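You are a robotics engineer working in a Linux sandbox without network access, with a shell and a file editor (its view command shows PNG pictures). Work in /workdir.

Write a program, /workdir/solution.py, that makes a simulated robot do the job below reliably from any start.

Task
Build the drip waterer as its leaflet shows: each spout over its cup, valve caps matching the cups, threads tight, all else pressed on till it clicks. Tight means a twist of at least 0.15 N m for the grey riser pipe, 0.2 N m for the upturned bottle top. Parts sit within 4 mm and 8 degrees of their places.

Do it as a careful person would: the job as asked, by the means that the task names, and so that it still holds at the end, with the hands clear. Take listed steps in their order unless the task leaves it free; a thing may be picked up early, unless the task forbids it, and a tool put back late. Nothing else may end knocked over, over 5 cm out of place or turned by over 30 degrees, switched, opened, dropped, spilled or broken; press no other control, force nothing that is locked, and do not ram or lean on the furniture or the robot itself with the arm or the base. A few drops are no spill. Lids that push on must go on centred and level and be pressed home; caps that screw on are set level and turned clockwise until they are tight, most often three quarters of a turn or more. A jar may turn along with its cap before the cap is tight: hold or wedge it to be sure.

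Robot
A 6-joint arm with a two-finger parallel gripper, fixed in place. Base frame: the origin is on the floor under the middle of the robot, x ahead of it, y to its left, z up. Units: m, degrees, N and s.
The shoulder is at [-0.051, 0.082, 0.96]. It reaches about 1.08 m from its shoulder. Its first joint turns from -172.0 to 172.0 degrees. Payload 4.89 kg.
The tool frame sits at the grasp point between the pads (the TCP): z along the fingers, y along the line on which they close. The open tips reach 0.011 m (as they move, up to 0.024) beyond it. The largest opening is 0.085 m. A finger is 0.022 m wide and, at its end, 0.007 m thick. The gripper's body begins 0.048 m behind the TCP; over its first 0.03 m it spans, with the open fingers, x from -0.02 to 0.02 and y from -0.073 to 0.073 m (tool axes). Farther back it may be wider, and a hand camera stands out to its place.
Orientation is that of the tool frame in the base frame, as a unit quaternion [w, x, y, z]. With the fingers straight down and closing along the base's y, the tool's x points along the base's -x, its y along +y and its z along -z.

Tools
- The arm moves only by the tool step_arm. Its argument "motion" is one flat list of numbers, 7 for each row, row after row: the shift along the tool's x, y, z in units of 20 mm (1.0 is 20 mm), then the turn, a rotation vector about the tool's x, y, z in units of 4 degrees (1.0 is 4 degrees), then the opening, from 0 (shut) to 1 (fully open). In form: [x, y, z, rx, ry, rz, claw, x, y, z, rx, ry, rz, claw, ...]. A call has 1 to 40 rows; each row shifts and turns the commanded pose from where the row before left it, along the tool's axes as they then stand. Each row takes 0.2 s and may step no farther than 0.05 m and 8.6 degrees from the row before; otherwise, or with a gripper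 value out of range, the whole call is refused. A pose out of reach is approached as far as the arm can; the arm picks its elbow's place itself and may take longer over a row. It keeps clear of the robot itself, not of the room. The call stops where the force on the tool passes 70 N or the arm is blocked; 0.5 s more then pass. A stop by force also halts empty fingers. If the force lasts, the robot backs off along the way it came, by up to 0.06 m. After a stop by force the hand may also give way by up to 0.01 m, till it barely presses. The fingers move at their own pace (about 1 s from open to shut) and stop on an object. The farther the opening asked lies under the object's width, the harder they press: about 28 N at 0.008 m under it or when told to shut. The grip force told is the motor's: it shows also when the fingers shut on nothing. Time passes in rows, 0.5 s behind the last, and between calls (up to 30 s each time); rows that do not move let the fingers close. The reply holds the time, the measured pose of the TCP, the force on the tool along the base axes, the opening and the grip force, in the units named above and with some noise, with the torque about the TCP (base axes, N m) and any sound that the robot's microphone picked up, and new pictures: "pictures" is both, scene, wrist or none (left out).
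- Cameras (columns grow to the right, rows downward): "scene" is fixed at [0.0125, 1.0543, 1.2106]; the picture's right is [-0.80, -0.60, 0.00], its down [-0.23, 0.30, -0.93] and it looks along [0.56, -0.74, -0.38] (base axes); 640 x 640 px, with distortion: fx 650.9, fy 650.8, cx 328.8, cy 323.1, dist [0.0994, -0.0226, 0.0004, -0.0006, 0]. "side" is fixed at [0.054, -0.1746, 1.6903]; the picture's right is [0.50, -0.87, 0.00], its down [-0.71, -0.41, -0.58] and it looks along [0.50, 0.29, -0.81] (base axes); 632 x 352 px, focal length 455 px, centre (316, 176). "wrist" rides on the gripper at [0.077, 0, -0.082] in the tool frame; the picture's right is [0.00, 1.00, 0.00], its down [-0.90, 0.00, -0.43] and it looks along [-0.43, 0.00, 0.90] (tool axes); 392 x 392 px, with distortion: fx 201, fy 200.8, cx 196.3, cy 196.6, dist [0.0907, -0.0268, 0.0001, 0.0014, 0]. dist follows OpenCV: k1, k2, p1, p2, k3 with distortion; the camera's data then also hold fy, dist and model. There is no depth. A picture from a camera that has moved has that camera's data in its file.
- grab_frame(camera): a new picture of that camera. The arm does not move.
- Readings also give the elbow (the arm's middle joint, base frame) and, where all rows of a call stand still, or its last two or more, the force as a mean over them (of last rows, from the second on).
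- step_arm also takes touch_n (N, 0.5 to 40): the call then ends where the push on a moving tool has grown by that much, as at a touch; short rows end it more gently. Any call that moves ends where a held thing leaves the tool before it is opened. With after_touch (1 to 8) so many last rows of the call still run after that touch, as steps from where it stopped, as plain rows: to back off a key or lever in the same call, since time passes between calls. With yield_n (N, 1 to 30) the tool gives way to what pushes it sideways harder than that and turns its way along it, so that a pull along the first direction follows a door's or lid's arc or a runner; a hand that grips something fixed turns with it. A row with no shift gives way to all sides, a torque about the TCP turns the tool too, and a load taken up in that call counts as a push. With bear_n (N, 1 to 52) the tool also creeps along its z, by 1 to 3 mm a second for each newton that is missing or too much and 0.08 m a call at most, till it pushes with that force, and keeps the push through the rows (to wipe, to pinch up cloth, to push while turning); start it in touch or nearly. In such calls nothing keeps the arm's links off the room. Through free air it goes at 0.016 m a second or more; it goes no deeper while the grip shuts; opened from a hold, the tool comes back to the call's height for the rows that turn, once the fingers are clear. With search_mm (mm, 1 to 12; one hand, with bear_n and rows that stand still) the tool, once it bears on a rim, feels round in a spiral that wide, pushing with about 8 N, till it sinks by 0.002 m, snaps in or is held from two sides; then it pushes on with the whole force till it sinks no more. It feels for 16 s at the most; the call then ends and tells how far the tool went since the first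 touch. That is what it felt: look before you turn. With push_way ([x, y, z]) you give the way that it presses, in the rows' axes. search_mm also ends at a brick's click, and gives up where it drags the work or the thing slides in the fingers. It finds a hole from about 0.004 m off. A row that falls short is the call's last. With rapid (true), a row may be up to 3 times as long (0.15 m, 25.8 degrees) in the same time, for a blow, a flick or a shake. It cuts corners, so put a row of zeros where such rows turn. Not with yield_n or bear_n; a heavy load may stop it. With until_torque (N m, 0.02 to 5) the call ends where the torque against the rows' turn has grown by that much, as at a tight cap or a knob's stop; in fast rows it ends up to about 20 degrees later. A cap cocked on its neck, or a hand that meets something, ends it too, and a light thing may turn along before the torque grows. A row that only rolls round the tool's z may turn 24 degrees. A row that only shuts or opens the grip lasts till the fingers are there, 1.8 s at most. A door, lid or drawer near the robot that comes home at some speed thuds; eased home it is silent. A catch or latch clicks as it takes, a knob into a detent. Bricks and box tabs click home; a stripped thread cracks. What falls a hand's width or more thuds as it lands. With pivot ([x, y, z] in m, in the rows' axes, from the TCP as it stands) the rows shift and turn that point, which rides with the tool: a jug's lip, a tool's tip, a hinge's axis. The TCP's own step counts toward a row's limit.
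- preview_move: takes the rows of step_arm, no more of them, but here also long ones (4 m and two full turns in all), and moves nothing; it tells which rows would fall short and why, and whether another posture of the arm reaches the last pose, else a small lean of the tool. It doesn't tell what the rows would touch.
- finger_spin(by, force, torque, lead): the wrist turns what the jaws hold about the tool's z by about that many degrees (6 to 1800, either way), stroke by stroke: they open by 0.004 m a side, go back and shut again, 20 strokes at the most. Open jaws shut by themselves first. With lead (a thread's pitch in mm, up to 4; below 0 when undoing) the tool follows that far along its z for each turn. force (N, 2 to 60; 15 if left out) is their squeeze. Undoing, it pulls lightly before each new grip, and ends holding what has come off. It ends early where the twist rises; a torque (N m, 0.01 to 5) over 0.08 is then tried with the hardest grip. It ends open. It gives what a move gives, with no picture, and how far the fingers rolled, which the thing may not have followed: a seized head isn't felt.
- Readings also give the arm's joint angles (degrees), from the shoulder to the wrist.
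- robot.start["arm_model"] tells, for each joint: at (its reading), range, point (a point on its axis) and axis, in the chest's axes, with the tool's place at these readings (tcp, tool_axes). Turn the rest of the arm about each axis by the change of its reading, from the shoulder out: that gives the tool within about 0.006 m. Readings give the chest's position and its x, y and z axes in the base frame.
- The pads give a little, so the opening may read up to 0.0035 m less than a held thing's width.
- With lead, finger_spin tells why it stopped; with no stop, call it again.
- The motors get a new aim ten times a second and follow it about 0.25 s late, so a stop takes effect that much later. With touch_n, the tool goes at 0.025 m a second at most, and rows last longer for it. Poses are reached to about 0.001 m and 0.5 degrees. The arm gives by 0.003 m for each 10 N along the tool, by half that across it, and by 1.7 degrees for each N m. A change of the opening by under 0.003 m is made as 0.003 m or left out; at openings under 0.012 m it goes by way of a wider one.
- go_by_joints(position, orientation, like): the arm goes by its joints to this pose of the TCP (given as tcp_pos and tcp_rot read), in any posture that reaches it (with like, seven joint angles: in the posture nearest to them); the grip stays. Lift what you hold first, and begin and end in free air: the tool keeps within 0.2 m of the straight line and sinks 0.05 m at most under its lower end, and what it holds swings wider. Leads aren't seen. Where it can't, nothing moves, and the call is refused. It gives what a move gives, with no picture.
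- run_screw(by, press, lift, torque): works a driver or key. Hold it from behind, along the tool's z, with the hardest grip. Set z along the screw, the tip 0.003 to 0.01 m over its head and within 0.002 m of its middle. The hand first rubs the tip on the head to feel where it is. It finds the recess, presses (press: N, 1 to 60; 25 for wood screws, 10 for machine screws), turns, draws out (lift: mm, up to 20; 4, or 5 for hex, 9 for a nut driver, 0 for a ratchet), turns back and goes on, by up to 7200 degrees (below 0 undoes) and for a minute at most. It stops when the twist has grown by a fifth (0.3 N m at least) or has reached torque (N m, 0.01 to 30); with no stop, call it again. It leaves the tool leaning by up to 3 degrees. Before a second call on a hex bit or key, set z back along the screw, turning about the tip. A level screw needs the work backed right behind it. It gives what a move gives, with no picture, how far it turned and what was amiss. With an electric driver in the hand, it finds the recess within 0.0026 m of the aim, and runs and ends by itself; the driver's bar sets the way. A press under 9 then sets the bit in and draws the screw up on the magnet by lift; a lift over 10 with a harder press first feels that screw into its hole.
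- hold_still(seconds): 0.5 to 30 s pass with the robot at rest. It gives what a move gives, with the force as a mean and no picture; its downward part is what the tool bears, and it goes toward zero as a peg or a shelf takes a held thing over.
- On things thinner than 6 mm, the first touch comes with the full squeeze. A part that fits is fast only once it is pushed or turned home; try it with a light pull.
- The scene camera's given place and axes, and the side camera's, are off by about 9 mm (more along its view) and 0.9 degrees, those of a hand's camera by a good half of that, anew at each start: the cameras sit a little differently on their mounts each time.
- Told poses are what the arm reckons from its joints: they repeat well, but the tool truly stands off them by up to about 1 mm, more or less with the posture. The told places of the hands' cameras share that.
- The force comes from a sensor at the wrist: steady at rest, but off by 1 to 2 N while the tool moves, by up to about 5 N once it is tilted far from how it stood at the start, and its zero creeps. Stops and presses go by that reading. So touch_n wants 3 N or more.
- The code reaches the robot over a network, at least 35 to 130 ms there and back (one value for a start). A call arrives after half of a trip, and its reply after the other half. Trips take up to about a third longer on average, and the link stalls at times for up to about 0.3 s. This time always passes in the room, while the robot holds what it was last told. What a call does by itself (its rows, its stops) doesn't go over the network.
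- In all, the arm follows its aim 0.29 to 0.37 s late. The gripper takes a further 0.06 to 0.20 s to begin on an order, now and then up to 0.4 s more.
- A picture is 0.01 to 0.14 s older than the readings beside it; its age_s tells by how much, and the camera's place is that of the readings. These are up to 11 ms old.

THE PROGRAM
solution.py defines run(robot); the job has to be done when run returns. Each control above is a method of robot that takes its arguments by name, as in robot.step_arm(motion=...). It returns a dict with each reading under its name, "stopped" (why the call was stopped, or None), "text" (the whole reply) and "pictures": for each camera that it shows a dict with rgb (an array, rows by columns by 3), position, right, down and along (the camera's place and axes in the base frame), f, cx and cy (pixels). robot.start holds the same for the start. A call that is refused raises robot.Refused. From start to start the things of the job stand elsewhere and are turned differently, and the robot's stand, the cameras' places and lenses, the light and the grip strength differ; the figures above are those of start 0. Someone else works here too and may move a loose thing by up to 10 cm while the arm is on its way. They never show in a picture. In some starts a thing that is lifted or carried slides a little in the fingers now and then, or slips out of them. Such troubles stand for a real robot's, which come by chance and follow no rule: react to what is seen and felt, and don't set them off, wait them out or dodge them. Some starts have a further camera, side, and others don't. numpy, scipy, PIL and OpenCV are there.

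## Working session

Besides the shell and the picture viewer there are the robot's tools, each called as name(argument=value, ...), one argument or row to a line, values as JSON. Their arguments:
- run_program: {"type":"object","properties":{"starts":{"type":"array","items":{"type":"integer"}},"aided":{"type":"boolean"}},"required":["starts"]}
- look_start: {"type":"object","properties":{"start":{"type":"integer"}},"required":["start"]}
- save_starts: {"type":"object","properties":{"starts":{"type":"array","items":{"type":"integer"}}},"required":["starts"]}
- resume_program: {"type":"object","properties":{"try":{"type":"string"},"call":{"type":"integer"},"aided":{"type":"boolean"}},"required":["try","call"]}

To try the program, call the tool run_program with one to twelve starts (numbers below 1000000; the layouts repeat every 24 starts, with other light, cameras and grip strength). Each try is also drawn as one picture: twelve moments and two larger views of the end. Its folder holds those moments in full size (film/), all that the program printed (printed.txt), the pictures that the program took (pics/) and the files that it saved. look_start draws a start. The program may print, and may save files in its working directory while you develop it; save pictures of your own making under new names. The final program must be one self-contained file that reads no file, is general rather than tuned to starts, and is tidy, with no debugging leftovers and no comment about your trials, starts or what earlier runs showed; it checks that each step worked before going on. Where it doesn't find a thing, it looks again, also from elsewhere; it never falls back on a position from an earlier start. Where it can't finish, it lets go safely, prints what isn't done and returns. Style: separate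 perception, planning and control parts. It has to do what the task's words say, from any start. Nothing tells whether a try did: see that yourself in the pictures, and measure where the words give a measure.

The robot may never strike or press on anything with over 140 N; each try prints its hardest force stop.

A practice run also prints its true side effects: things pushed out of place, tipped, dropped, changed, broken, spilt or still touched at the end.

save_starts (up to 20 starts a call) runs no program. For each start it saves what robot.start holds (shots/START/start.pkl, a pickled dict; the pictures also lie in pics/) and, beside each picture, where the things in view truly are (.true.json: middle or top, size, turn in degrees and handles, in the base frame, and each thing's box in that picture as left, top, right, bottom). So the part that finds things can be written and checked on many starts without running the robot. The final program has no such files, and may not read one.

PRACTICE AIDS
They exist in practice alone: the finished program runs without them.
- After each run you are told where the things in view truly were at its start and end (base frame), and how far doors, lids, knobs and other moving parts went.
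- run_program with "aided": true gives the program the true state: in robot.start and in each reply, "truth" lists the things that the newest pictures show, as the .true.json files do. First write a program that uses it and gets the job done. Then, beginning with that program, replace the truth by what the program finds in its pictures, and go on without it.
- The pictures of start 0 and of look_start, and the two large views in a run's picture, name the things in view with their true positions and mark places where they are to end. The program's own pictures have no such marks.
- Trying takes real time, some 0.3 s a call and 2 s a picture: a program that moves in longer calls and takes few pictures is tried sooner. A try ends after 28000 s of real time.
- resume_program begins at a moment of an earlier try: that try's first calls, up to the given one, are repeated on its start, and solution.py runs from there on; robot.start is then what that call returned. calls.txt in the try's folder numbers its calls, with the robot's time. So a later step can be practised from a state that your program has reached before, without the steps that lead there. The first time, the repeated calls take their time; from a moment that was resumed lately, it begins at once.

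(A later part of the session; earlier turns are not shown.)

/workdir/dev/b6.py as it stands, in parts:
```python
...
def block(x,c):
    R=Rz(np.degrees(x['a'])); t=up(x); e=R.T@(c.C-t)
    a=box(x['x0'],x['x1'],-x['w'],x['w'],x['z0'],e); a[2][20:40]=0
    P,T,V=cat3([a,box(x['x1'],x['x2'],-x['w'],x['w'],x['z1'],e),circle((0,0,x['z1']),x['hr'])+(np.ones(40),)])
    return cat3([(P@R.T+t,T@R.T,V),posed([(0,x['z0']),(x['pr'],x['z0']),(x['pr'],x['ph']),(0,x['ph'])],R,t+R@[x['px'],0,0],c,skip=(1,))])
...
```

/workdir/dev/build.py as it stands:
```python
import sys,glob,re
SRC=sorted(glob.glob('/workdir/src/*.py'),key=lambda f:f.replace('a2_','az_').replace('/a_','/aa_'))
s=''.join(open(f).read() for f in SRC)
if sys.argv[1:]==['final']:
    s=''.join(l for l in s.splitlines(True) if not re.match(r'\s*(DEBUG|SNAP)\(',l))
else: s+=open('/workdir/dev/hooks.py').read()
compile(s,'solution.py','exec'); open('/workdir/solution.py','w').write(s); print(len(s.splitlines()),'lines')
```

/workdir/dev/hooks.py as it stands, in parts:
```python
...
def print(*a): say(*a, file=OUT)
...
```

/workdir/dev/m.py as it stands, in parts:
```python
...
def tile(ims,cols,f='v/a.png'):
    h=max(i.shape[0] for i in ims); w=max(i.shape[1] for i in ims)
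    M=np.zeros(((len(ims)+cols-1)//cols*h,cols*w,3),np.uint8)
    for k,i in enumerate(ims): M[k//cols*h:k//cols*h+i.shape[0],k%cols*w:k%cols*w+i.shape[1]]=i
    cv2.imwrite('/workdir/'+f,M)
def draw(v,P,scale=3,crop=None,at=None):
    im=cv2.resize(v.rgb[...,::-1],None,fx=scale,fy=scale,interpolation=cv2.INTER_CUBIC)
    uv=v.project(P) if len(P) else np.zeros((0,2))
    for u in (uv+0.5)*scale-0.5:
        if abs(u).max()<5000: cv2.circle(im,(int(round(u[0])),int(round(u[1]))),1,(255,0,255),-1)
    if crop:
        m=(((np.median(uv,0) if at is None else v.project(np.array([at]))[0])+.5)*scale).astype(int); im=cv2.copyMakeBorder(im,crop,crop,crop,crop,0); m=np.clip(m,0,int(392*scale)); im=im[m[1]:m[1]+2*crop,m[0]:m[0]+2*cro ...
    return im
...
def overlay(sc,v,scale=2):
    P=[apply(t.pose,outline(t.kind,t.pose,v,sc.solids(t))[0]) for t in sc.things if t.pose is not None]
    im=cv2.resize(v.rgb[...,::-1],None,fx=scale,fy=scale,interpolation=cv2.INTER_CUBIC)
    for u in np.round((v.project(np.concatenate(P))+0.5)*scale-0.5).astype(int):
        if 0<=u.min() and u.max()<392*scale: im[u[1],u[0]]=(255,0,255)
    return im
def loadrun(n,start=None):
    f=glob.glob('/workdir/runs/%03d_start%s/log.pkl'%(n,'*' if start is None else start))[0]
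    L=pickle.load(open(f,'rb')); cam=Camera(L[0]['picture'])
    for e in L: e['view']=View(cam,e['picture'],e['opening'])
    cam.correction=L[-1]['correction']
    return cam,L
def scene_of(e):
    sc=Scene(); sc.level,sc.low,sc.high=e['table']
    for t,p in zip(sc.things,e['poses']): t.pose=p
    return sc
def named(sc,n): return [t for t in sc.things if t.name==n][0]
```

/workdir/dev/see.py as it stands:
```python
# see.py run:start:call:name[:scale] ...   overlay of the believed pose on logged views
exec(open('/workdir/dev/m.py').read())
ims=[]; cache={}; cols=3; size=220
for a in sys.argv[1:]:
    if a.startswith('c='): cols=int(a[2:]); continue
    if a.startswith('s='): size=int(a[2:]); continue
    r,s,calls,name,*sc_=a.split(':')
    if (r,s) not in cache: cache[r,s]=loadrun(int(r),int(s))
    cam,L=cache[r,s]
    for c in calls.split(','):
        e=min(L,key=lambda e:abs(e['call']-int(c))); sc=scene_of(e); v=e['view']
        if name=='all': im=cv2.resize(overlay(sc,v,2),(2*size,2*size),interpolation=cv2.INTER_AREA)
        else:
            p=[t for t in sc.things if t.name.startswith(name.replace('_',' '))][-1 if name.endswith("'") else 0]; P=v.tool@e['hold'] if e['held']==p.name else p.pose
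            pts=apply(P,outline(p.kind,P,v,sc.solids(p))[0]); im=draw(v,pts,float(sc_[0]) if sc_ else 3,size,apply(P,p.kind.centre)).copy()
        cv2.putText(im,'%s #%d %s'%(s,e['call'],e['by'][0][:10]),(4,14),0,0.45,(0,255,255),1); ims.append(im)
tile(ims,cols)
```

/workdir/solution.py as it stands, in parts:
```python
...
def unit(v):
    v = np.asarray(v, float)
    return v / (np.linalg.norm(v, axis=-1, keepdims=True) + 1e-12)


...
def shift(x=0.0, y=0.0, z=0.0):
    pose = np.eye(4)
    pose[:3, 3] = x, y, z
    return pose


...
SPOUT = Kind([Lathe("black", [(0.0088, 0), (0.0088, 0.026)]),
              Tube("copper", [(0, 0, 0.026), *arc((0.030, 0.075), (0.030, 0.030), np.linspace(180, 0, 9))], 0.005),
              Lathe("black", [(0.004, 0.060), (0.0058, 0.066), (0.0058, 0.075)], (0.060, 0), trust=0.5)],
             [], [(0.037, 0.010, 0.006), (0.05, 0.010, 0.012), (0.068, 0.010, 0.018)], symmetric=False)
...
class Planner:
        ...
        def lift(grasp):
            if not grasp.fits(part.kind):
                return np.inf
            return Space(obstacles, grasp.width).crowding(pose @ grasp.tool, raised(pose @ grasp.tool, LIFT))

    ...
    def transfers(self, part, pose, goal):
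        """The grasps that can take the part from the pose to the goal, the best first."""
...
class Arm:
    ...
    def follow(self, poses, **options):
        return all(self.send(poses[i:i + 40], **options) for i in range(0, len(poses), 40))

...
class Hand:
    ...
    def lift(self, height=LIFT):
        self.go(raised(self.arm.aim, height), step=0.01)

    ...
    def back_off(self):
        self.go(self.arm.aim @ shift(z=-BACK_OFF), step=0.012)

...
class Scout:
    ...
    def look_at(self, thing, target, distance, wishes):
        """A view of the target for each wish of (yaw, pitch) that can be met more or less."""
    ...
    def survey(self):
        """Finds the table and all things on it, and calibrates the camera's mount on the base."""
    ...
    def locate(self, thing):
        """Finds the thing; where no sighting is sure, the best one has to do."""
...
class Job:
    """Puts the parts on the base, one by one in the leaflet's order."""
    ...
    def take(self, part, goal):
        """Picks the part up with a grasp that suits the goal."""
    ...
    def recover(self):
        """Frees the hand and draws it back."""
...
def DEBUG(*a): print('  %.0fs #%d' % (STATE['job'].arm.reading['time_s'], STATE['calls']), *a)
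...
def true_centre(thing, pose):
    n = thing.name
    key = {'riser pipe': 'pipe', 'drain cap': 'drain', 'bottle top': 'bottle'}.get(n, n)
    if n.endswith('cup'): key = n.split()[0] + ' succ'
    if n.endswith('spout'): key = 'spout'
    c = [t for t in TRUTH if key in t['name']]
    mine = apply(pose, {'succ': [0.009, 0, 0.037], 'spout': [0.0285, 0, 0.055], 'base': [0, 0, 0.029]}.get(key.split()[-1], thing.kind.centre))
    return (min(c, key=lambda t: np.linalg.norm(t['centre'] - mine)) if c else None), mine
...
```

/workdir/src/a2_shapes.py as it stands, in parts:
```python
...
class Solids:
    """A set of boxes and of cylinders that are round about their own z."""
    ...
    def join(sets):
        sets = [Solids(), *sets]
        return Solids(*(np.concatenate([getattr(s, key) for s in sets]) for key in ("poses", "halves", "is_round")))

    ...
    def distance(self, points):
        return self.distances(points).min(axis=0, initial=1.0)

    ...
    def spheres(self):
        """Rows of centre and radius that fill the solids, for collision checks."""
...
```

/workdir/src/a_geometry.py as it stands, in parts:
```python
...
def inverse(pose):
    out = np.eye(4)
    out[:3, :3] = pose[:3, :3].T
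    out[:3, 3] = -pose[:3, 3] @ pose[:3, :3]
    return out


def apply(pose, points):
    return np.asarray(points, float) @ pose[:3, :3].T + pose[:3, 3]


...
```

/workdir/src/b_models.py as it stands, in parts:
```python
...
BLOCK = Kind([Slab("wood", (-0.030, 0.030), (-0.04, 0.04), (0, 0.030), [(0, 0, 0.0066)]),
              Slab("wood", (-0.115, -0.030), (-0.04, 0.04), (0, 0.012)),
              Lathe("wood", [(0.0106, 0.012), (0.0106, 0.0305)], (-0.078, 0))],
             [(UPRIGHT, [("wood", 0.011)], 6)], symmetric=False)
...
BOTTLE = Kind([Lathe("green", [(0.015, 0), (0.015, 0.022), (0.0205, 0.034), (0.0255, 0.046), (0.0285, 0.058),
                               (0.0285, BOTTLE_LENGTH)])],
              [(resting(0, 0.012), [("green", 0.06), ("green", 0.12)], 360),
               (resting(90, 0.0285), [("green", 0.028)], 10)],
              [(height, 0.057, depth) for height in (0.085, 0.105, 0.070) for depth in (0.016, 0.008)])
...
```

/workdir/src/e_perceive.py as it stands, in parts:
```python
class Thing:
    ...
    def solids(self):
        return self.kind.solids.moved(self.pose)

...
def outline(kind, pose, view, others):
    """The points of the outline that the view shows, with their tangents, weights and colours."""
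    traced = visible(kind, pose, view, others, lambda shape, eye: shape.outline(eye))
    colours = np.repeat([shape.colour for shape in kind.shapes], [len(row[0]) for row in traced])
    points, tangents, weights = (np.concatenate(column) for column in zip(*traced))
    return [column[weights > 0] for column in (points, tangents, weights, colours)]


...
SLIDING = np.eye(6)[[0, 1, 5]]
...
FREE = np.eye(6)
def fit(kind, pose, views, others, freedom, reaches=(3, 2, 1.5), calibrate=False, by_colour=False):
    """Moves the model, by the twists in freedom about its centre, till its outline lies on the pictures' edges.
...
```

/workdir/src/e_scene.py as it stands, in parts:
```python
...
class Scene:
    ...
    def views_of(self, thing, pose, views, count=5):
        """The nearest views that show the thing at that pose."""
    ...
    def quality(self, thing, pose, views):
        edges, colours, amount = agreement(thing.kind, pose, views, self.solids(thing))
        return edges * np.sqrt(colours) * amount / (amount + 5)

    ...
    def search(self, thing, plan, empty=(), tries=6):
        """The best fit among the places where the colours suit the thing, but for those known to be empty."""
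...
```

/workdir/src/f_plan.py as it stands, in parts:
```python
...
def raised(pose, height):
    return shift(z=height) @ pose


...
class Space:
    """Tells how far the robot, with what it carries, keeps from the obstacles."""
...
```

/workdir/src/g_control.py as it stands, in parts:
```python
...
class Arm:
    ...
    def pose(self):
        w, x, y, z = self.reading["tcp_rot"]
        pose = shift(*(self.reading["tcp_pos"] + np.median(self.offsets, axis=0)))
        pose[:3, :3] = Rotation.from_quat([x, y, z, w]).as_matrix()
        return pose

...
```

View /workdir/v/a.png

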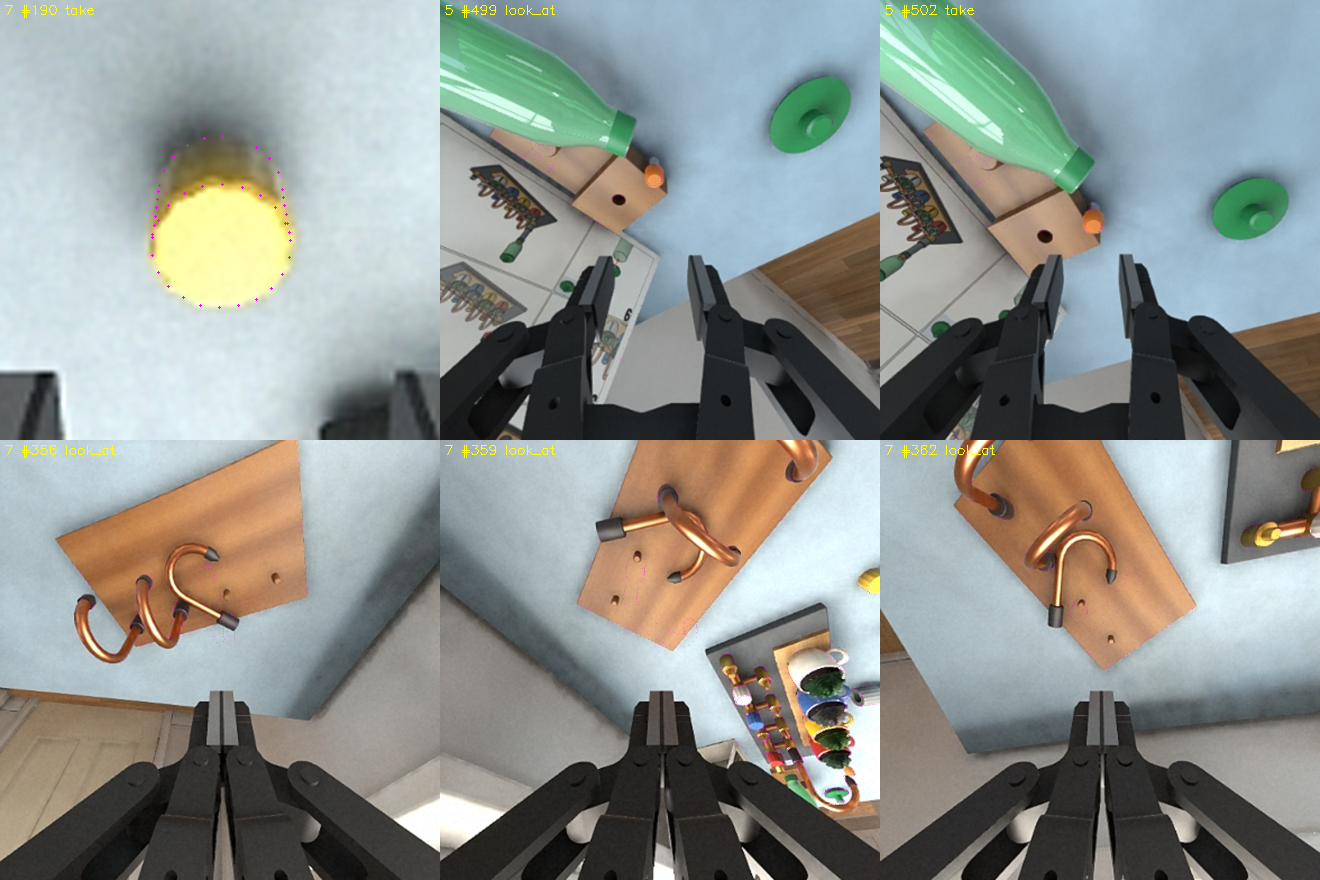

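```bash
cd /workdir; python - <<'E'
exec(open('/workdir/dev/m.py').read())
cam,L=loadrun(21,5)
ims=[]
for e in L:
    if e['call'] in (493,496,499,502,506,507):
        sc=scene_of(e); v=e['view']; ims.append(overlay(sc,v,2)[::1,::1]); 
        b=named(sc,'bottle top'); 
print(b.pose, b.centre, sc.block.pose, named(sc,'strainer').pose, sc.low, sc.high, [e['call'] for e in L if 488<e['call']<515])
ims=[cv2.resize(i,(520,520),interpolation=cv2.INTER_AREA) for i in ims[:6]]
tile(ims,3)
E
grep survey runs/021_start5/debug.txt | sed 's/ERR[^)]*//g' | cut -c1-700
```

```text
[[ 0.0671  0.9217  0.382   0.6614]
 [ 0.0315  0.3807 -0.9242  0.6003]
 [-0.9972  0.074  -0.0035  0.7605]
 [ 0.      0.      0.      1.    ]] [0.6852 0.5425 0.7603] [[-0.2912 -0.9567  0.      0.7211]
 [ 0.9567 -0.2912  0.      0.6353]
 [ 0.      0.      1.      0.7193]
 [ 0.      0.      0.      1.    ]] [[ 0.9754  0.2152 -0.0481  0.6741]
 [-0.2163  0.9761 -0.0201  0.6386]
 [ 0.0426  0.03    0.9986  0.7239]
 [ 0.      0.      0.      1.    ]] [ 0.365 -0.375] [0.985 0.875] [490, 493, 496, 499, 502, 506, 510]
  58s #47 survey [('base', 0.79, '), ('leaflet', 0.58, ''), ('spout rack', 0.81, ''), ('block', 0.31, ''), ('red cup', 0.67, '), ('yellow cup', 0.59, '), ('blue cup', 0.68, '), ('white cup', 0.62, '), ('red valve cap', 0.84, '), ('yellow valve cap', 0.77, '), ('blue valve cap', 0.85, '), ('white valve cap', 0.73, '), ("red cup's spout", 0.72, '), ("yellow cup's spout", 0.73, '), ("blue cup's spout", 0.79, '), ("white cup's spout", 0.81, '), ('drain cap', 0.78, '), ('riser pipe', 0.64, '), ('strainer', 0.63, '), ('bottle top', 0.82, ''), ('lid', 0.79, '')]
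```

View /workdir/v/a.png

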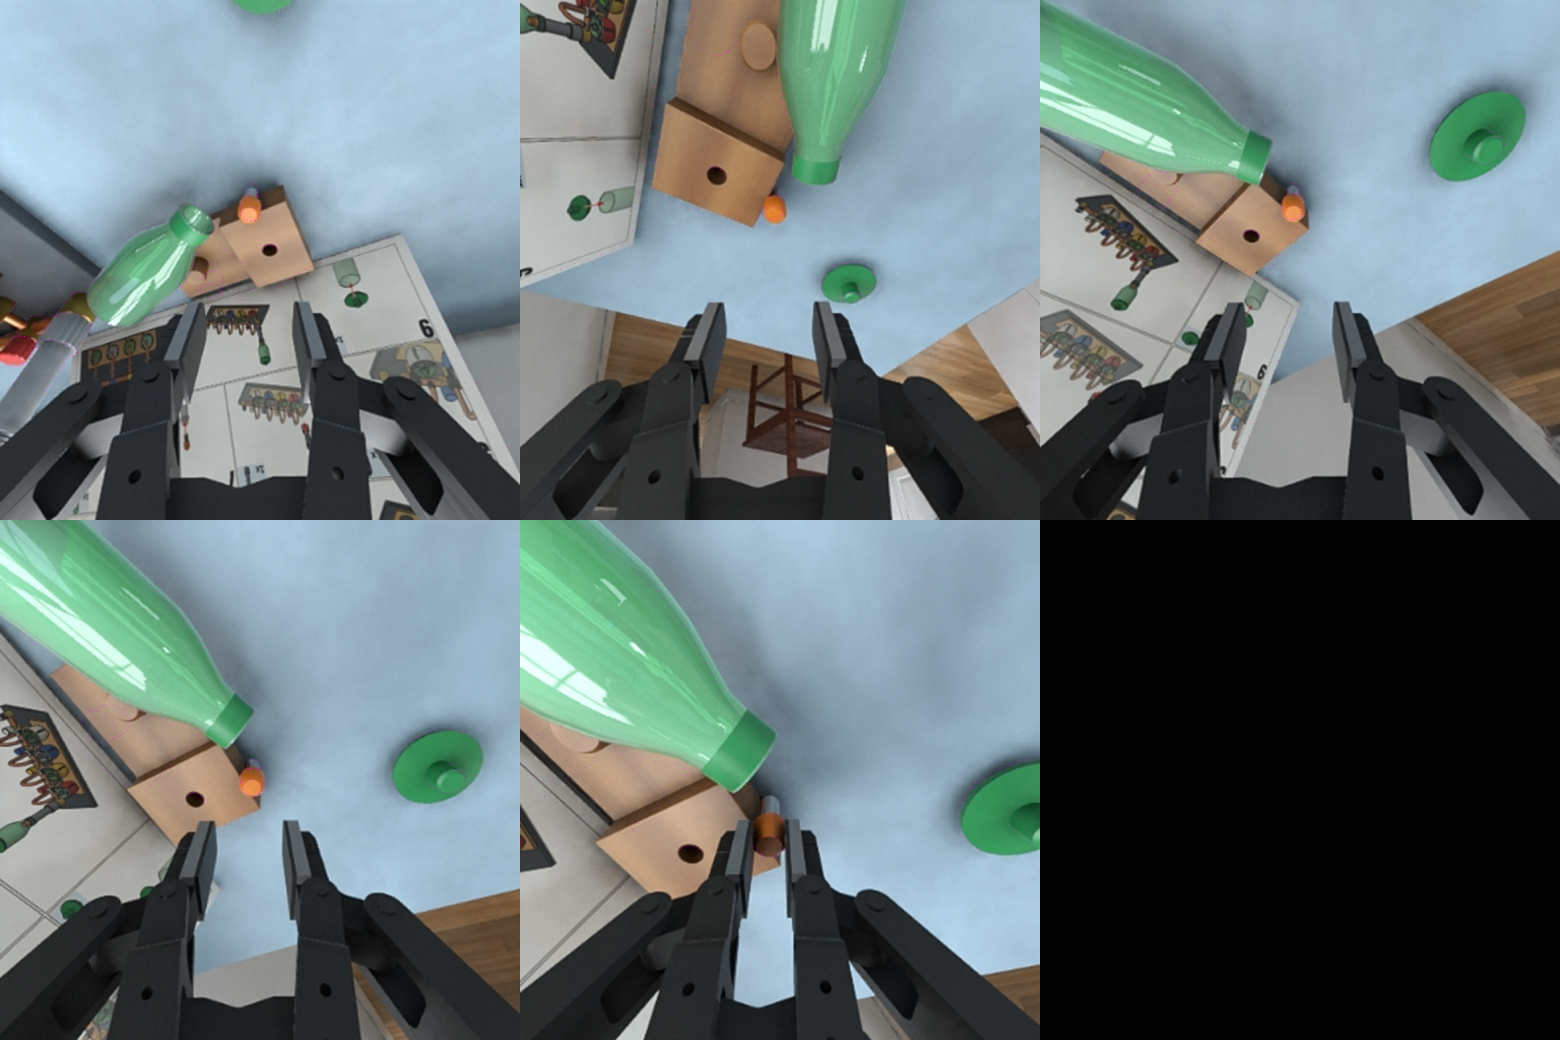

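```bash
cd /workdir; sed -n 500,512p runs/021_start5/calls.txt; ls runs/021_start5/film; python - <<'E'
exec(open('/workdir/dev/m.py').read())
cam,L=loadrun(21,5)
e=[e for e in L if e['call']==506][0]; sc=scene_of(e); b=named(sc,'bottle top'); v=e['view']
for op in (0.0326,0.0166):
  for dz in (0,0.01,0.03):
    s=Space(b.solids,op); t=raised(v.tool,dz); d=b.solids.distance(apply(t,s.spheres[:,:3]))-s.spheres[:,3]; print(op,dz,d.min(), s.spheres[d.argmin()])
print(v.tool)
ims=[]
for e in L:
    if e['call'] in (506,510,515): ims.append(cv2.resize(e['view'].rgb[...,::-1],(440,440)))
tile(ims,3)
E
```

```text
500 887.5 s preview_move
501 889.1 s step_arm
502 889.2 s grab_frame
503 890.3 s step_arm
504 893.4 s step_arm
505 894.9 s step_arm
506 895.0 s grab_frame
507 896.7 s step_arm
508 897.0 s preview_move
509 900.7 s step_arm
510 900.8 s grab_frame
511 902.0 s step_arm
512 909.5 s step_arm
00_0s.png
01_40s.png
02_88s.png
03_152s.png
04_226s.png
05_320s.png
06_447s.png
07_624s.png
08_816s.png
09_1010s.png
10_1184s.png
11_1372s.png
0.0326 0 0.016384626390488686 [ 0.0072 -0.0203  0.0197  0.0037]
0.0326 0.01 0.017661555403357405 [ 0.0072 -0.0203  0.0197  0.0037]
0.0326 0.03 0.027000099831175788 [ 0.0072 -0.0203  0.0197  0.0037]
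0.0166 0 0.016774468748762688 [ 0.0072 -0.0123  0.0157  0.0037]
0.0166 0.01 0.01760718691708706 [ 0.0072 -0.0123  0.0207  0.0037]
0.0166 0.03 0.025776738032180085 [ 0.0072 -0.0123  0.0207  0.0037]
[[-0.4592 -0.8869  0.0505  0.6715]
 [-0.8874  0.4605  0.0197  0.6376]
 [-0.0407 -0.0358 -0.9985  0.7796]
 [ 0.      0.      0.      1.    ]]
```

View /workdir/v/a.png

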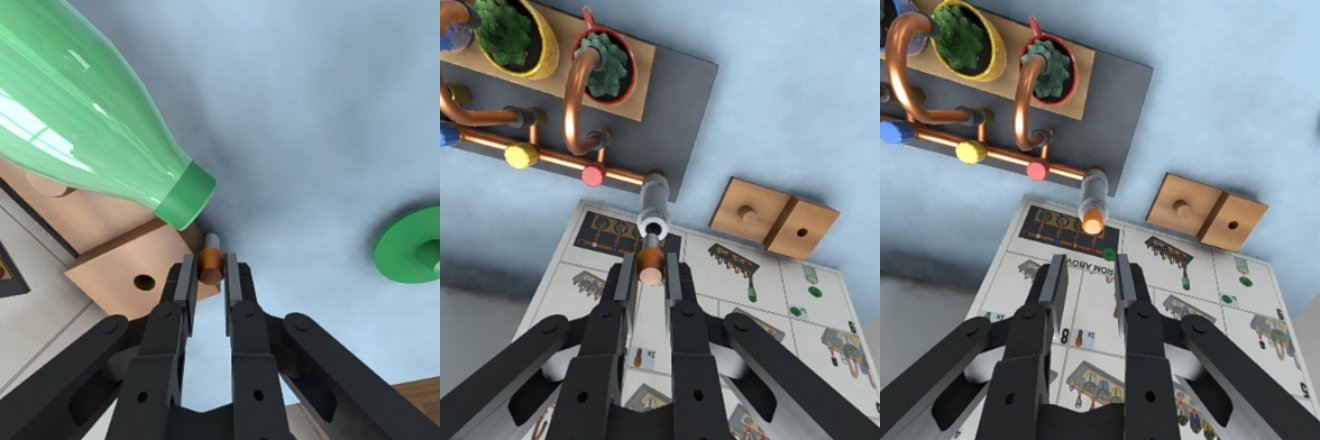

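```bash
cd /workdir; python - <<'E'
exec(open('/workdir/dev/m.py').read())
cam,L=loadrun(21,5)
e=[e for e in L if e['call']==506][0]; sc=scene_of(e); b=named(sc,'bottle top'); k=sc.block
V=[e['view'] for e in L if e['call'] in (493,496,499,502,506)]
P=fit(BLOCK,k.pose,V,sc.solids(k),SLIDING,(10,8,6,4),by_colour=True); P=fit(BLOCK,P,V,sc.solids(k),SLIDING,(6,4,3,2,1.5)); print(k.pose[:3],P[:3],sc.quality(k,P,V))
k.pose=P
B=fit(BOTTLE,b.pose,V,sc.solids(b),FREE,(4,3,2,1.5)); print(b.pose[:3,2:].T,B[:3,2:].T, apply(inverse(P)@B,[[0,0,0],[0,0,.06],[0,0,.125]]))
for e in L:
    if e['call']<507 and sc.views_of(b,B,[e['view']]):
        Q=fit(BOTTLE,B,[e['view']],sc.solids(b),SLIDING,(4,3,2,1.5)); print(e['call'],round(sc.quality(b,Q,[e['view']]),2),((apply(Q,BOTTLE.centre)-apply(B,BOTTLE.centre))*1000).round(1)[:2],end=' | ')
ims=[]
for v in V[:2]:
    pts=np.r_[apply(P,outline(BLOCK,P,v,Solids())[0]),apply(B,outline(BOTTLE,B,v,Solids())[0])]
    ims.append(draw(v,pts,3,300,apply(B,[0,0,.03])))
tile(ims,2)
E
```

```text
[[-0.2912 -0.9567  0.      0.7211]
 [ 0.9567 -0.2912  0.      0.6353]
 [ 0.      0.      1.      0.7193]] [[ 0.0034 -1.      0.      0.7202]
 [ 1.      0.0034  0.      0.6347]
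 [ 0.      0.      1.      0.7193]] 0.8656075105932212
[[ 0.382  -0.9242 -0.0035]
 [ 0.6614  0.6003  0.7605]] [[ 0.3821 -0.9241  0.0035]
 [ 0.6612  0.6002  0.76  ]] [[-0.0348  0.0589  0.0407]
 [-0.0901  0.0358  0.0409]
 [-0.1501  0.0107  0.0411]]
8 0.66 [3.  1.9] | 23 0.75 [0.4 0.4] | 26 0.86 [ 0.6 -0.1] | 29 0.74 [0.2 0.4] | 38 0.85 [0.2 0.6] | 41 0.71 [-0.8 -0.9] | 44 0.82 [0.1 1. ] | 53 0.72 [3.5 5.6] | 72 0.47 [ 2.9 -6.6] | 75 0.67 [-0.1 -0.3] | 131 0.74 [0.1 0.3] | 153 0.83 [0.5 0.9] | 156 0.75 [-0.1  0.1] | 182 0.57 [-0.   0.3] | 191 0.34 [-0.1  0.7] | 214 0.69 [-0.1  0.1] | 217 0.82 [-0.2  0.6] | 223 0.53 [0.  1.2] | 245 0.63 [0.4 0.2] | 293 0.75 [-0.6 -0.3] | 299 0.74 [-0.7 -0. ] | 305 0.59 [-3.  10.9] | 389 0.81 [-0.2  1.5] | 417 0.75 [ 0.6 -0. ] | 420 0.74 [ 0.7 -0.1] | 423 0.71 [0.1 0.2] | 427 0.72 [ 0.2 -1. ] | 490 0.75 [0.4 0.1] | 493 0.71 [-0.2 -0.2] | 496 0.78 [ 0.1 -0.3] | 499 0.68 [ 0.8 -0.2] | 502 0.7 [-0.3  0.3] | 506 0.49 [-0.8 -0.2] | 
```

View /workdir/v/a.png

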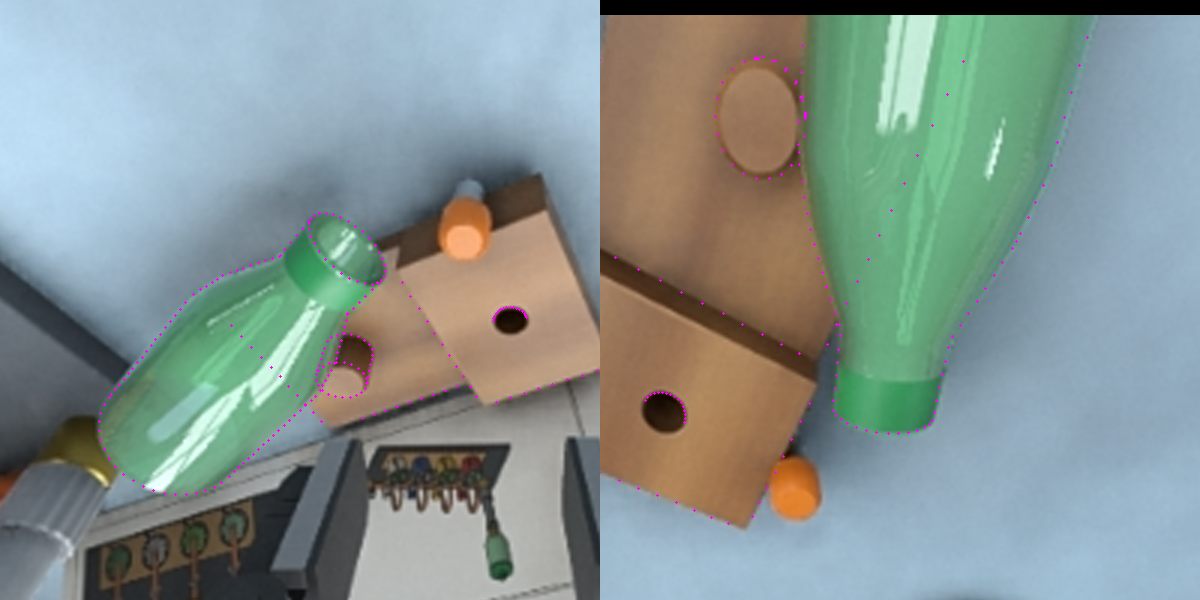

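```bash
cd /workdir; python - <<'E'
import re,glob,numpy as np
for s in range(5,17):
    L=open(f'runs/021_start{s}/debug.txt').read().splitlines(); out=[]; low=[]
    for l in L:
        if '=====' in l: part=l.split('===== ')[1]; n=0
        m=re.search(r'ERR \[(.*?)\] tilt (\d+)/(\d+)( yaw (.*))?',l)
        if m and ' check ' in l and 'base' not in l: pre=np.array(m[1].split(),float)
        if m and 'in hand' in l:
            e=np.array(m[1].split(),float)
            if abs(e[2]-pre[2])>1.2 or abs(int(m[2])-int(m[3]))>2 or np.hypot(*e[:2])>2.2: out.append('%s %s pre %s t%s/%s'%(part,e,pre,m[2],m[3]))
        if 'lowered' in l:
            n+=1; z=float(re.search(r'lowered \[(.*?)\]',l)[1].split()[2])
            if part in('riser pipe','bottle top') or n>1: low.append('%s:%.1f'%(part[:4],z))
    print(s,out,' '.join(low))
E
python dev/see.py 18:0:255,258,261,264:yellow_valve:8 s=150 c=4
```

```text
5 ['red cup [-0.1  0.3  1.2] pre [ 0.4 -0.  -0.7] t0/0', 'white cup [-0.1  0.7  1.1] pre [ 0.8 -1.2 -0.7] t0/0'] rise:-0.4 rise:12.0 rise:8.0
6 ['blue cup [-1.2  1.9  1.6] pre [0.  0.3 0.2] t0/0', "yellow cup's spout [-0.6  1.  -1.2] pre [-0.9 -0.3  0.2] t0/2"] red :1.7 rise:11.2 rise:6.1 bott:-0.2 bott:27.6 bott:9.8
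7 ['blue cup [0.7 2.1 0.2] pre [ 0.9 -0.3 -0.9] t0/0'] whit:0.9
8 ['yellow valve cap [-0.7  0.6 -1.3] pre [0.4 0.6 0. ] t0/0'] rise:11.8 rise:6.4 bott:28.6 bott:9.6
9 [] red :1.5 rise:11.5 rise:6.5
10 ['white cup [-1.9 -1.2  0.1] pre [-0.9  0.1 -0.6] t0/0'] red :8.8 red :4.8 red :6.4 red :6.0 red :-0.4 rise:0.5 rise:11.8 rise:6.4 bott:29.7 bott:12.8 bott:12.6 bott:9.7
11 ['yellow cup [-0.3  0.2  1. ] pre [-0.2  0.1 -0.5] t0/0', 'yellow valve cap [ 0.7  0.6 -1.3] pre [0.5 1.  0. ] t0/0'] rise:11.8 rise:6.5 bott:29.5 bott:9.7
12 ['blue cup [0.9 1.2 1. ] pre [ 0.4 -0.  -0.4] t0/0', 'blue valve cap [-0.1  0.3 -1.2] pre [0.4 0.7 0.1] t0/0', "blue cup's spout [ 1.3  1.9 -0.8] pre [ 0.4 -0.1 -0.4] t0/0"] rise:11.2 rise:6.2 bott:28.7 bott:9.6
13 ['red cup [-0.4  2.2 -1.4] pre [ 0.5 -1.2 -1. ] t0/0', 'white cup [-0.2  0.   0.3] pre [-0.5  0.3 -1. ] t0/0'] 
14 ['blue valve cap [ 0.5  0.1 -0.9] pre [1.  0.1 0.5] t0/0', "yellow cup's spout [ 1.8  0.8 -1.9] pre [ 1.2 -0.6  0. ] t0/1", "white cup's spout [ 1.4  0.5 -1.4] pre [ 0.9 -0.8  0. ] t0/1"] rise:11.3 rise:6.1 bott:0.2 bott:27.8 bott:9.7
15 [] rise:11.5 rise:6.3 bott:28.6 bott:9.5
16 ['yellow valve cap [ 0.6  0.9 -1.7] pre [ 1.2  0.3 -0. ] t0/0'] rise:12.0 rise:6.1 bott:30.0 bott:10.0
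```

View /workdir/v/a.png

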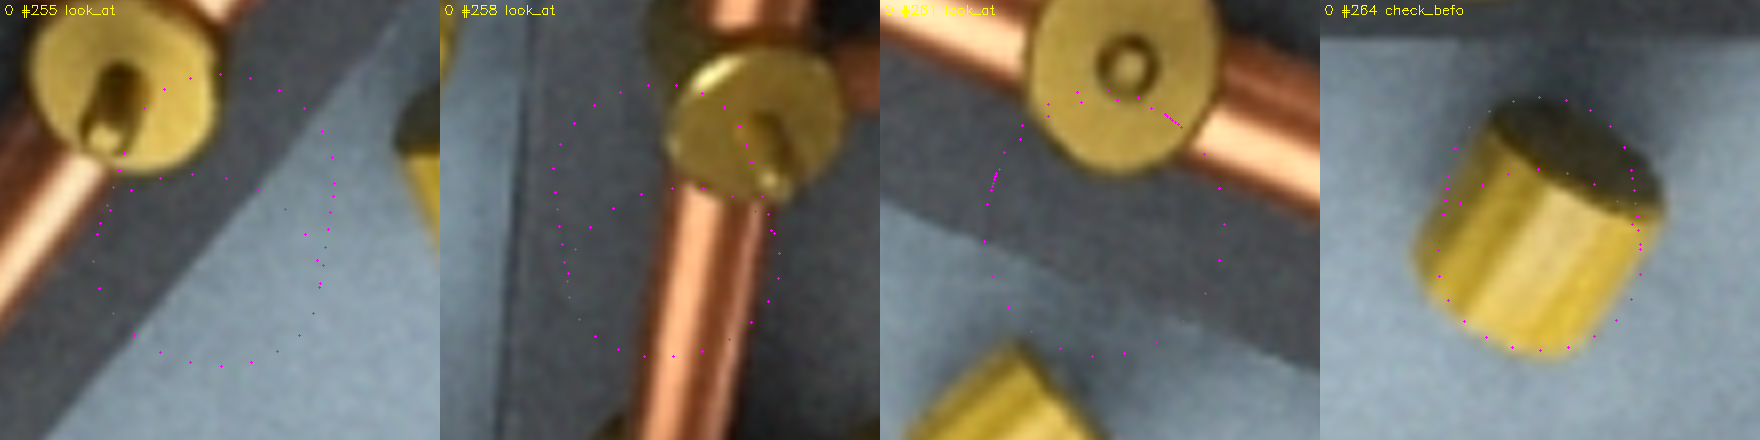

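```bash
cd /workdir; cat > dev/x_drop.py <<'E'

def drop_run(self):
    self.scout.survey()
    rng = np.random.default_rng(int(abs(self.scene.base.pose[0, 3]) * 1e6))
    hand, sc = self.hand, self.scene
    for k in [0, 4, 8, 1, 5, 10, 6, 12, 2, 7, 14, 16, 3]:
        part = sc.parts[k]
        try:
            DEBUG('=====', part.name)
            self.scout.locate(part)
            goal = sc.goal(part)
            if not next(self.planner.transfers(part, part.pose, goal), None): continue
            self.take(part, goal)
            h = rng.choice([0.0, 0.02, 0.06])
            if h: hand.lift(h)
            d = unit((goal[:3, 3] - part.pose[:3, 3]) * [1, 1, 0])
            at = part.centre
            self.arm.asked = min(hand.width + 0.016, 0.085); hand.part = None
            v = rng.choice([0, 0.004, 0.012]) if part.kind is not SPOUT else 0.002
            self.arm.follow([shift(*d * v * i + 0.004 * i * Z) @ self.arm.aim for i in range(1, 5)])
            hand.back_off()
            old, part.pose = part.pose, None
            at[2] = sc.level + 0.015
            self.scout.look_at(part, at, 0.3, ((0, 0),))
            t, _ = true_centre(part, old)
            if t is not None and np.linalg.norm(t['centre'] - at) < 0.4: at = np.array(t['centre'])
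            DEBUG('DROPPED', part.name, h, v, 'from', old[:3, 3].round(3), t and (t['centre'], t['tilt'], t['yaw']), self.arm.sounds); self.arm.sounds.clear()
            self.scout.look_at(part, at, 0.22, ((-70, -15), (70, -15), (0, 0)) + (((160, -30), (0, -45)) if 'cap' in part.name else ()))
        except Trouble as trouble:
            print(f"{part.name}: {trouble}"); self.recover()
Job.run = drop_run
E
python dev/build.py; cat dev/x_drop.py >> solution.py
```

```text
1892 lines
```

run_program(
  starts=[29,32,35,38],
  aided=true,
)

```text
start 29: the program ran to its end; ended at 696 s after 465 calls; force stops 0; side effects: none; picture: runs/022_start29/film.png
truly, at the start (base frame, m): slate waterer base middle [0.665, 0.255, 0.749], turned -87.0 degrees; red succulent cup middle [0.547, -0.015, 0.757], turned 21.0 degrees; orange strainer middle [0.673, 0.638, 0.745], turned -170.0 degrees; blue succulent cup middle [0.497, 0.135, 0.757], turned -40.0 degrees; white succulent cup middle [0.46, 0.302, 0.757], turned 63.0 degrees; yellow succulent cup middle [0.447, 0.593, 0.757], turned -126.0 degrees; blue valve cap middle [0.53, 0.416, 0.73], turned 48.0 degrees; yellow valve cap middle [0.486, 0.475, 0.73], turned -163.0 degrees; copper spout middle [0.762, -0.11, 0.787], turned 176.0 degrees; copper spout middle [0.702, -0.106, 0.787], turned 176.0 degrees; copper spout middle [0.822, -0.114, 0.787], turned 176.0 degrees; white valve cap middle [0.446, 0.406, 0.73], turned -20.0 degrees; copper spout middle [0.882, -0.118, 0.787], turned 176.0 degrees; black drain cap middle [0.539, 0.212, 0.73], turned -67.0 degrees; grey riser pipe middle [0.596, 0.571, 0.735], turned 62.0 degrees; red valve cap middle [0.537, 0.342, 0.73], turned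 -146.0 degrees
truly, at the end (base frame, m): slate waterer base middle [0.665, 0.255, 0.749], turned -87.0 degrees; red succulent cup middle [0.475, 0.035, 0.742], turned 103.0 degrees; orange strainer middle [0.635, 0.636, 0.728], turned 111.0 degrees; blue succulent cup middle [0.396, 0.405, 0.75], turned 75.0 degrees; white succulent cup middle [0.467, 0.297, 0.757], turned 62.0 degrees; yellow succulent cup middle [0.468, 0.552, 0.742], turned -148.0 degrees; blue valve cap middle [0.528, 0.417, 0.73], turned 46.0 degrees; yellow valve cap middle [0.493, 0.476, 0.73], turned -159.0 degrees; copper spout middle [0.807, -0.071, 0.739], turned 82.0 degrees; copper spout middle [0.702, -0.106, 0.787], turned 176.0 degrees; copper spout middle [0.822, -0.114, 0.787], turned 176.0 degrees; white valve cap middle [0.459, 0.415, 0.73], turned -38.0 degrees; copper spout middle [0.909, -0.124, 0.743], turned 0.0 degrees; black drain cap middle [0.54, 0.212, 0.73], turned -61.0 degrees; grey riser pipe middle [0.588, 0.575, 0.734], turned 147.0 degrees; red valve cap middle [0.538, 0.349, 0.73], turned 179.0 degrees
END ['red cup', 'yellow cup', 'blue cup', 'white cup', 'red valve cap', 'yellow valve cap', 'blue valve cap', 'white valve cap', "red cup's spout", "yellow cup's spout", "blue cup's spout", "white cup's spout", 'drain cap', 'riser pipe', 'strainer', 'bottle top', 'lid'] robot 696s real 380s cpu 28s pics 135

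start 32: the program ran to its end; ended at 700 s after 480 calls; force stops 0; side effects: none; picture: runs/022_start32/film.png
truly, at the start (base frame, m): slate waterer base middle [0.705, 0.25, 0.749], turned -90.0 degrees; red succulent cup middle [0.531, 0.177, 0.757], turned 41.0 degrees; orange strainer middle [0.547, 0.447, 0.74], turned 20.0 degrees; blue succulent cup middle [0.502, -0.07, 0.757], turned -89.0 degrees; white succulent cup middle [0.487, 0.529, 0.757], turned 171.0 degrees; yellow succulent cup middle [0.673, 0.656, 0.757], turned 130.0 degrees; blue valve cap middle [0.505, 0.392, 0.73], turned 131.0 degrees; yellow valve cap middle [0.516, 0.046, 0.73], turned 9.0 degrees; copper spout middle [0.806, -0.1, 0.787], turned 175.0 degrees; copper spout middle [0.746, -0.095, 0.787], turned 175.0 degrees; copper spout middle [0.866, -0.105, 0.787], turned 175.0 degrees; white valve cap middle [0.577, 0.25, 0.73], turned 84.0 degrees; copper spout middle [0.925, -0.111, 0.787], turned 175.0 degrees; black drain cap middle [0.589, 0.44, 0.73], turned 104.0 degrees; grey riser pipe middle [0.589, 0.552, 0.735], turned -88.0 degrees; red valve cap middle [0.903, 0.224, 0.73], turned 46.0 degrees
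truly, at the end (base frame, m): slate waterer base middle [0.705, 0.25, 0.749], turned -90.0 degrees; red succulent cup middle [0.45, 0.205, 0.742], turned 124.0 degrees; orange strainer middle [0.573, 0.455, 0.728], turned -54.0 degrees; blue succulent cup middle [0.499, -0.061, 0.757], turned -93.0 degrees; white succulent cup middle [0.541, 0.599, 0.742], turned 101.0 degrees; yellow succulent cup middle [0.674, 0.715, 0.757], turned 115.0 degrees; blue valve cap middle [0.5, 0.389, 0.73], turned 135.0 degrees; yellow valve cap middle [0.528, 0.12, 0.731], turned -6.0 degrees; copper spout middle [0.782, -0.054, 0.739], turned -91.0 degrees; copper spout middle [0.761, -0.092, 0.787], turned 177.0 degrees; copper spout middle [0.88, -0.104, 0.787], turned 177.0 degrees; white valve cap middle [0.575, 0.251, 0.73], turned 98.0 degrees; copper spout middle [0.942, -0.11, 0.787], turned 171.0 degrees; black drain cap middle [0.589, 0.44, 0.73], turned 95.0 degrees; grey riser pipe middle [0.697, 0.595, 0.734], turned 6.0 degrees; red valve cap middle [0.901, 0.226, 0.73], turned 46.0 degrees
END ['red cup', 'yellow cup', 'blue cup', 'white cup', 'red valve cap', 'yellow valve cap', 'blue valve cap', 'white valve cap', "red cup's spout", "yellow cup's spout", "blue cup's spout", "white cup's spout", 'drain cap', 'riser pipe', 'strainer', 'bottle top', 'lid'] robot 700s real 384s cpu 26s pics 140

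start 35: the program ran to its end; ended at 693 s after 467 calls; force stops 0; side effects: dw knob1 on the floor; picture: runs/022_start35/film.png
truly, at the start (base frame, m): slate waterer base middle [0.608, 0.197, 0.749], turned -91.0 degrees; red succulent cup middle [0.425, -0.087, 0.757], turned -178.0 degrees; orange strainer middle [0.358, 0.479, 0.74], turned -91.0 degrees; blue succulent cup middle [0.455, 0.09, 0.757], turned -88.0 degrees; white succulent cup middle [0.531, 0.479, 0.757], turned 10.0 degrees; yellow succulent cup middle [0.458, 0.238, 0.757], turned 64.0 degrees; blue valve cap middle [0.75, 0.155, 0.73], turned 160.0 degrees; yellow valve cap middle [0.355, 0.063, 0.73], turned -177.0 degrees; copper spout middle [0.574, -0.121, 0.787], turned 178.0 degrees; copper spout middle [0.514, -0.119, 0.787], turned 178.0 degrees; copper spout middle [0.634, -0.123, 0.787], turned 178.0 degrees; white valve cap middle [0.456, 0.022, 0.73], turned -75.0 degrees; copper spout middle [0.694, -0.125, 0.787], turned 178.0 degrees; black drain cap middle [0.793, 0.077, 0.73], turned 81.0 degrees; grey riser pipe middle [0.573, 0.584, 0.735], turned 95.0 degrees; red valve cap middle [0.438, 0.336, 0.73], turned -55.0 degrees
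truly, at the end (base frame, m): slate waterer base middle [0.608, 0.197, 0.749], turned -91.0 degrees; red succulent cup middle [0.427, -0.15, 0.744], turned -139.0 degrees; orange strainer middle [0.332, 0.433, 0.728], turned -86.0 degrees; blue succulent cup middle [0.453, 0.095, 0.757], turned -90.0 degrees; white succulent cup middle [0.456, 0.374, 0.742], turned -116.0 degrees; yellow succulent cup middle [0.376, 0.242, 0.742], turned 136.0 degrees; blue valve cap middle [0.754, 0.169, 0.73], turned 162.0 degrees; yellow valve cap middle [0.917, -0.097, 0.011], turned 46.0 degrees; copper spout middle [0.602, -0.096, 0.742], turned 178.0 degrees; copper spout middle [0.514, -0.119, 0.787], turned 178.0 degrees; copper spout middle [0.634, -0.123, 0.787], turned 178.0 degrees; white valve cap middle [0.456, 0.029, 0.73], turned -67.0 degrees; copper spout middle [0.678, -0.108, 0.74], turned -39.0 degrees; black drain cap middle [0.791, 0.076, 0.73], turned 75.0 degrees; grey riser pipe middle [0.573, 0.584, 0.735], turned 95.0 degrees; red valve cap middle [0.389, 0.367, 0.73], turned -58.0 degrees
END ['red cup', 'yellow cup', 'blue cup', 'white cup', 'red valve cap', 'yellow valve cap', 'blue valve cap', 'white valve cap', "red cup's spout", "yellow cup's spout", "blue cup's spout", "white cup's spout", 'drain cap', 'riser pipe', 'strainer', 'bottle top', 'lid'] robot 693s real 379s cpu 24s pics 135

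start 38: the program ran to its end; ended at 673 s after 461 calls; force stops 0; side effects: dw knob2 on the floor; dw cup1 broken; picture: runs/022_start38/film.png
truly, at the start (base frame, m): slate waterer base middle [0.708, 0.233, 0.749], turned -88.0 degrees; red succulent cup middle [0.561, 0.066, 0.757], turned -58.0 degrees; orange strainer middle [0.577, 0.516, 0.74], turned 65.0 degrees; blue succulent cup middle [0.562, -0.07, 0.757], turned 150.0 degrees; white succulent cup middle [0.462, 0.168, 0.757], turned -84.0 degrees; yellow succulent cup middle [0.567, 0.699, 0.757], turned -33.0 degrees; blue valve cap middle [0.507, 0.471, 0.73], turned 37.0 degrees; yellow valve cap middle [0.838, 0.135, 0.73], turned 72.0 degrees; copper spout middle [0.762, -0.126, 0.787], turned -162.0 degrees; copper spout middle [0.705, -0.145, 0.787], turned -162.0 degrees; copper spout middle [0.819, -0.107, 0.787], turned -162.0 degrees; white valve cap middle [0.588, 0.208, 0.73], turned 27.0 degrees; copper spout middle [0.876, -0.088, 0.787], turned -162.0 degrees; black drain cap middle [0.53, 0.224, 0.73], turned -4.0 degrees; grey riser pipe middle [0.479, 0.342, 0.735], turned 130.0 degrees; red valve cap middle [0.586, 0.288, 0.73], turned 156.0 degrees
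truly, at the end (base frame, m): slate waterer base middle [0.708, 0.233, 0.749], turned -88.0 degrees; red succulent cup middle [0.561, 0.207, 0.745], turned 97.0 degrees; orange strainer middle [0.553, 0.531, 0.728], turned 57.0 degrees; blue succulent cup middle [0.571, -0.021, 0.742], turned 155.0 degrees; white succulent cup middle [0.493, 0.358, 0.75], turned -175.0 degrees; yellow succulent cup middle [4.135, 8.181, -60.029], turned -89.0 degrees; blue valve cap middle [0.84, 0.552, 0.01], turned 77.0 degrees; yellow valve cap middle [0.828, 0.151, 0.73], turned 84.0 degrees; copper spout middle [0.75, -0.095, 0.757], turned -161.0 degrees; copper spout middle [0.705, -0.144, 0.787], turned -162.0 degrees; copper spout middle [0.819, -0.107, 0.787], turned -162.0 degrees; white valve cap middle [0.569, 0.258, 0.731], turned 128.0 degrees; copper spout middle [0.839, -0.06, 0.739], turned -47.0 degrees; black drain cap middle [0.53, 0.229, 0.73], turned -4.0 degrees; grey riser pipe middle [0.55, 0.406, 0.734], turned -125.0 degrees; red valve cap middle [0.584, 0.294, 0.73], turned 161.0 degrees
END ['red cup', 'yellow cup', 'blue cup', 'white cup', 'red valve cap', 'yellow valve cap', 'blue valve cap', 'white valve cap', "red cup's spout", "yellow cup's spout", "blue cup's spout", "white cup's spout", 'drain cap', 'riser pipe', 'strainer', 'bottle top', 'lid'] robot 673s real 373s cpu 24s pics 134
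```

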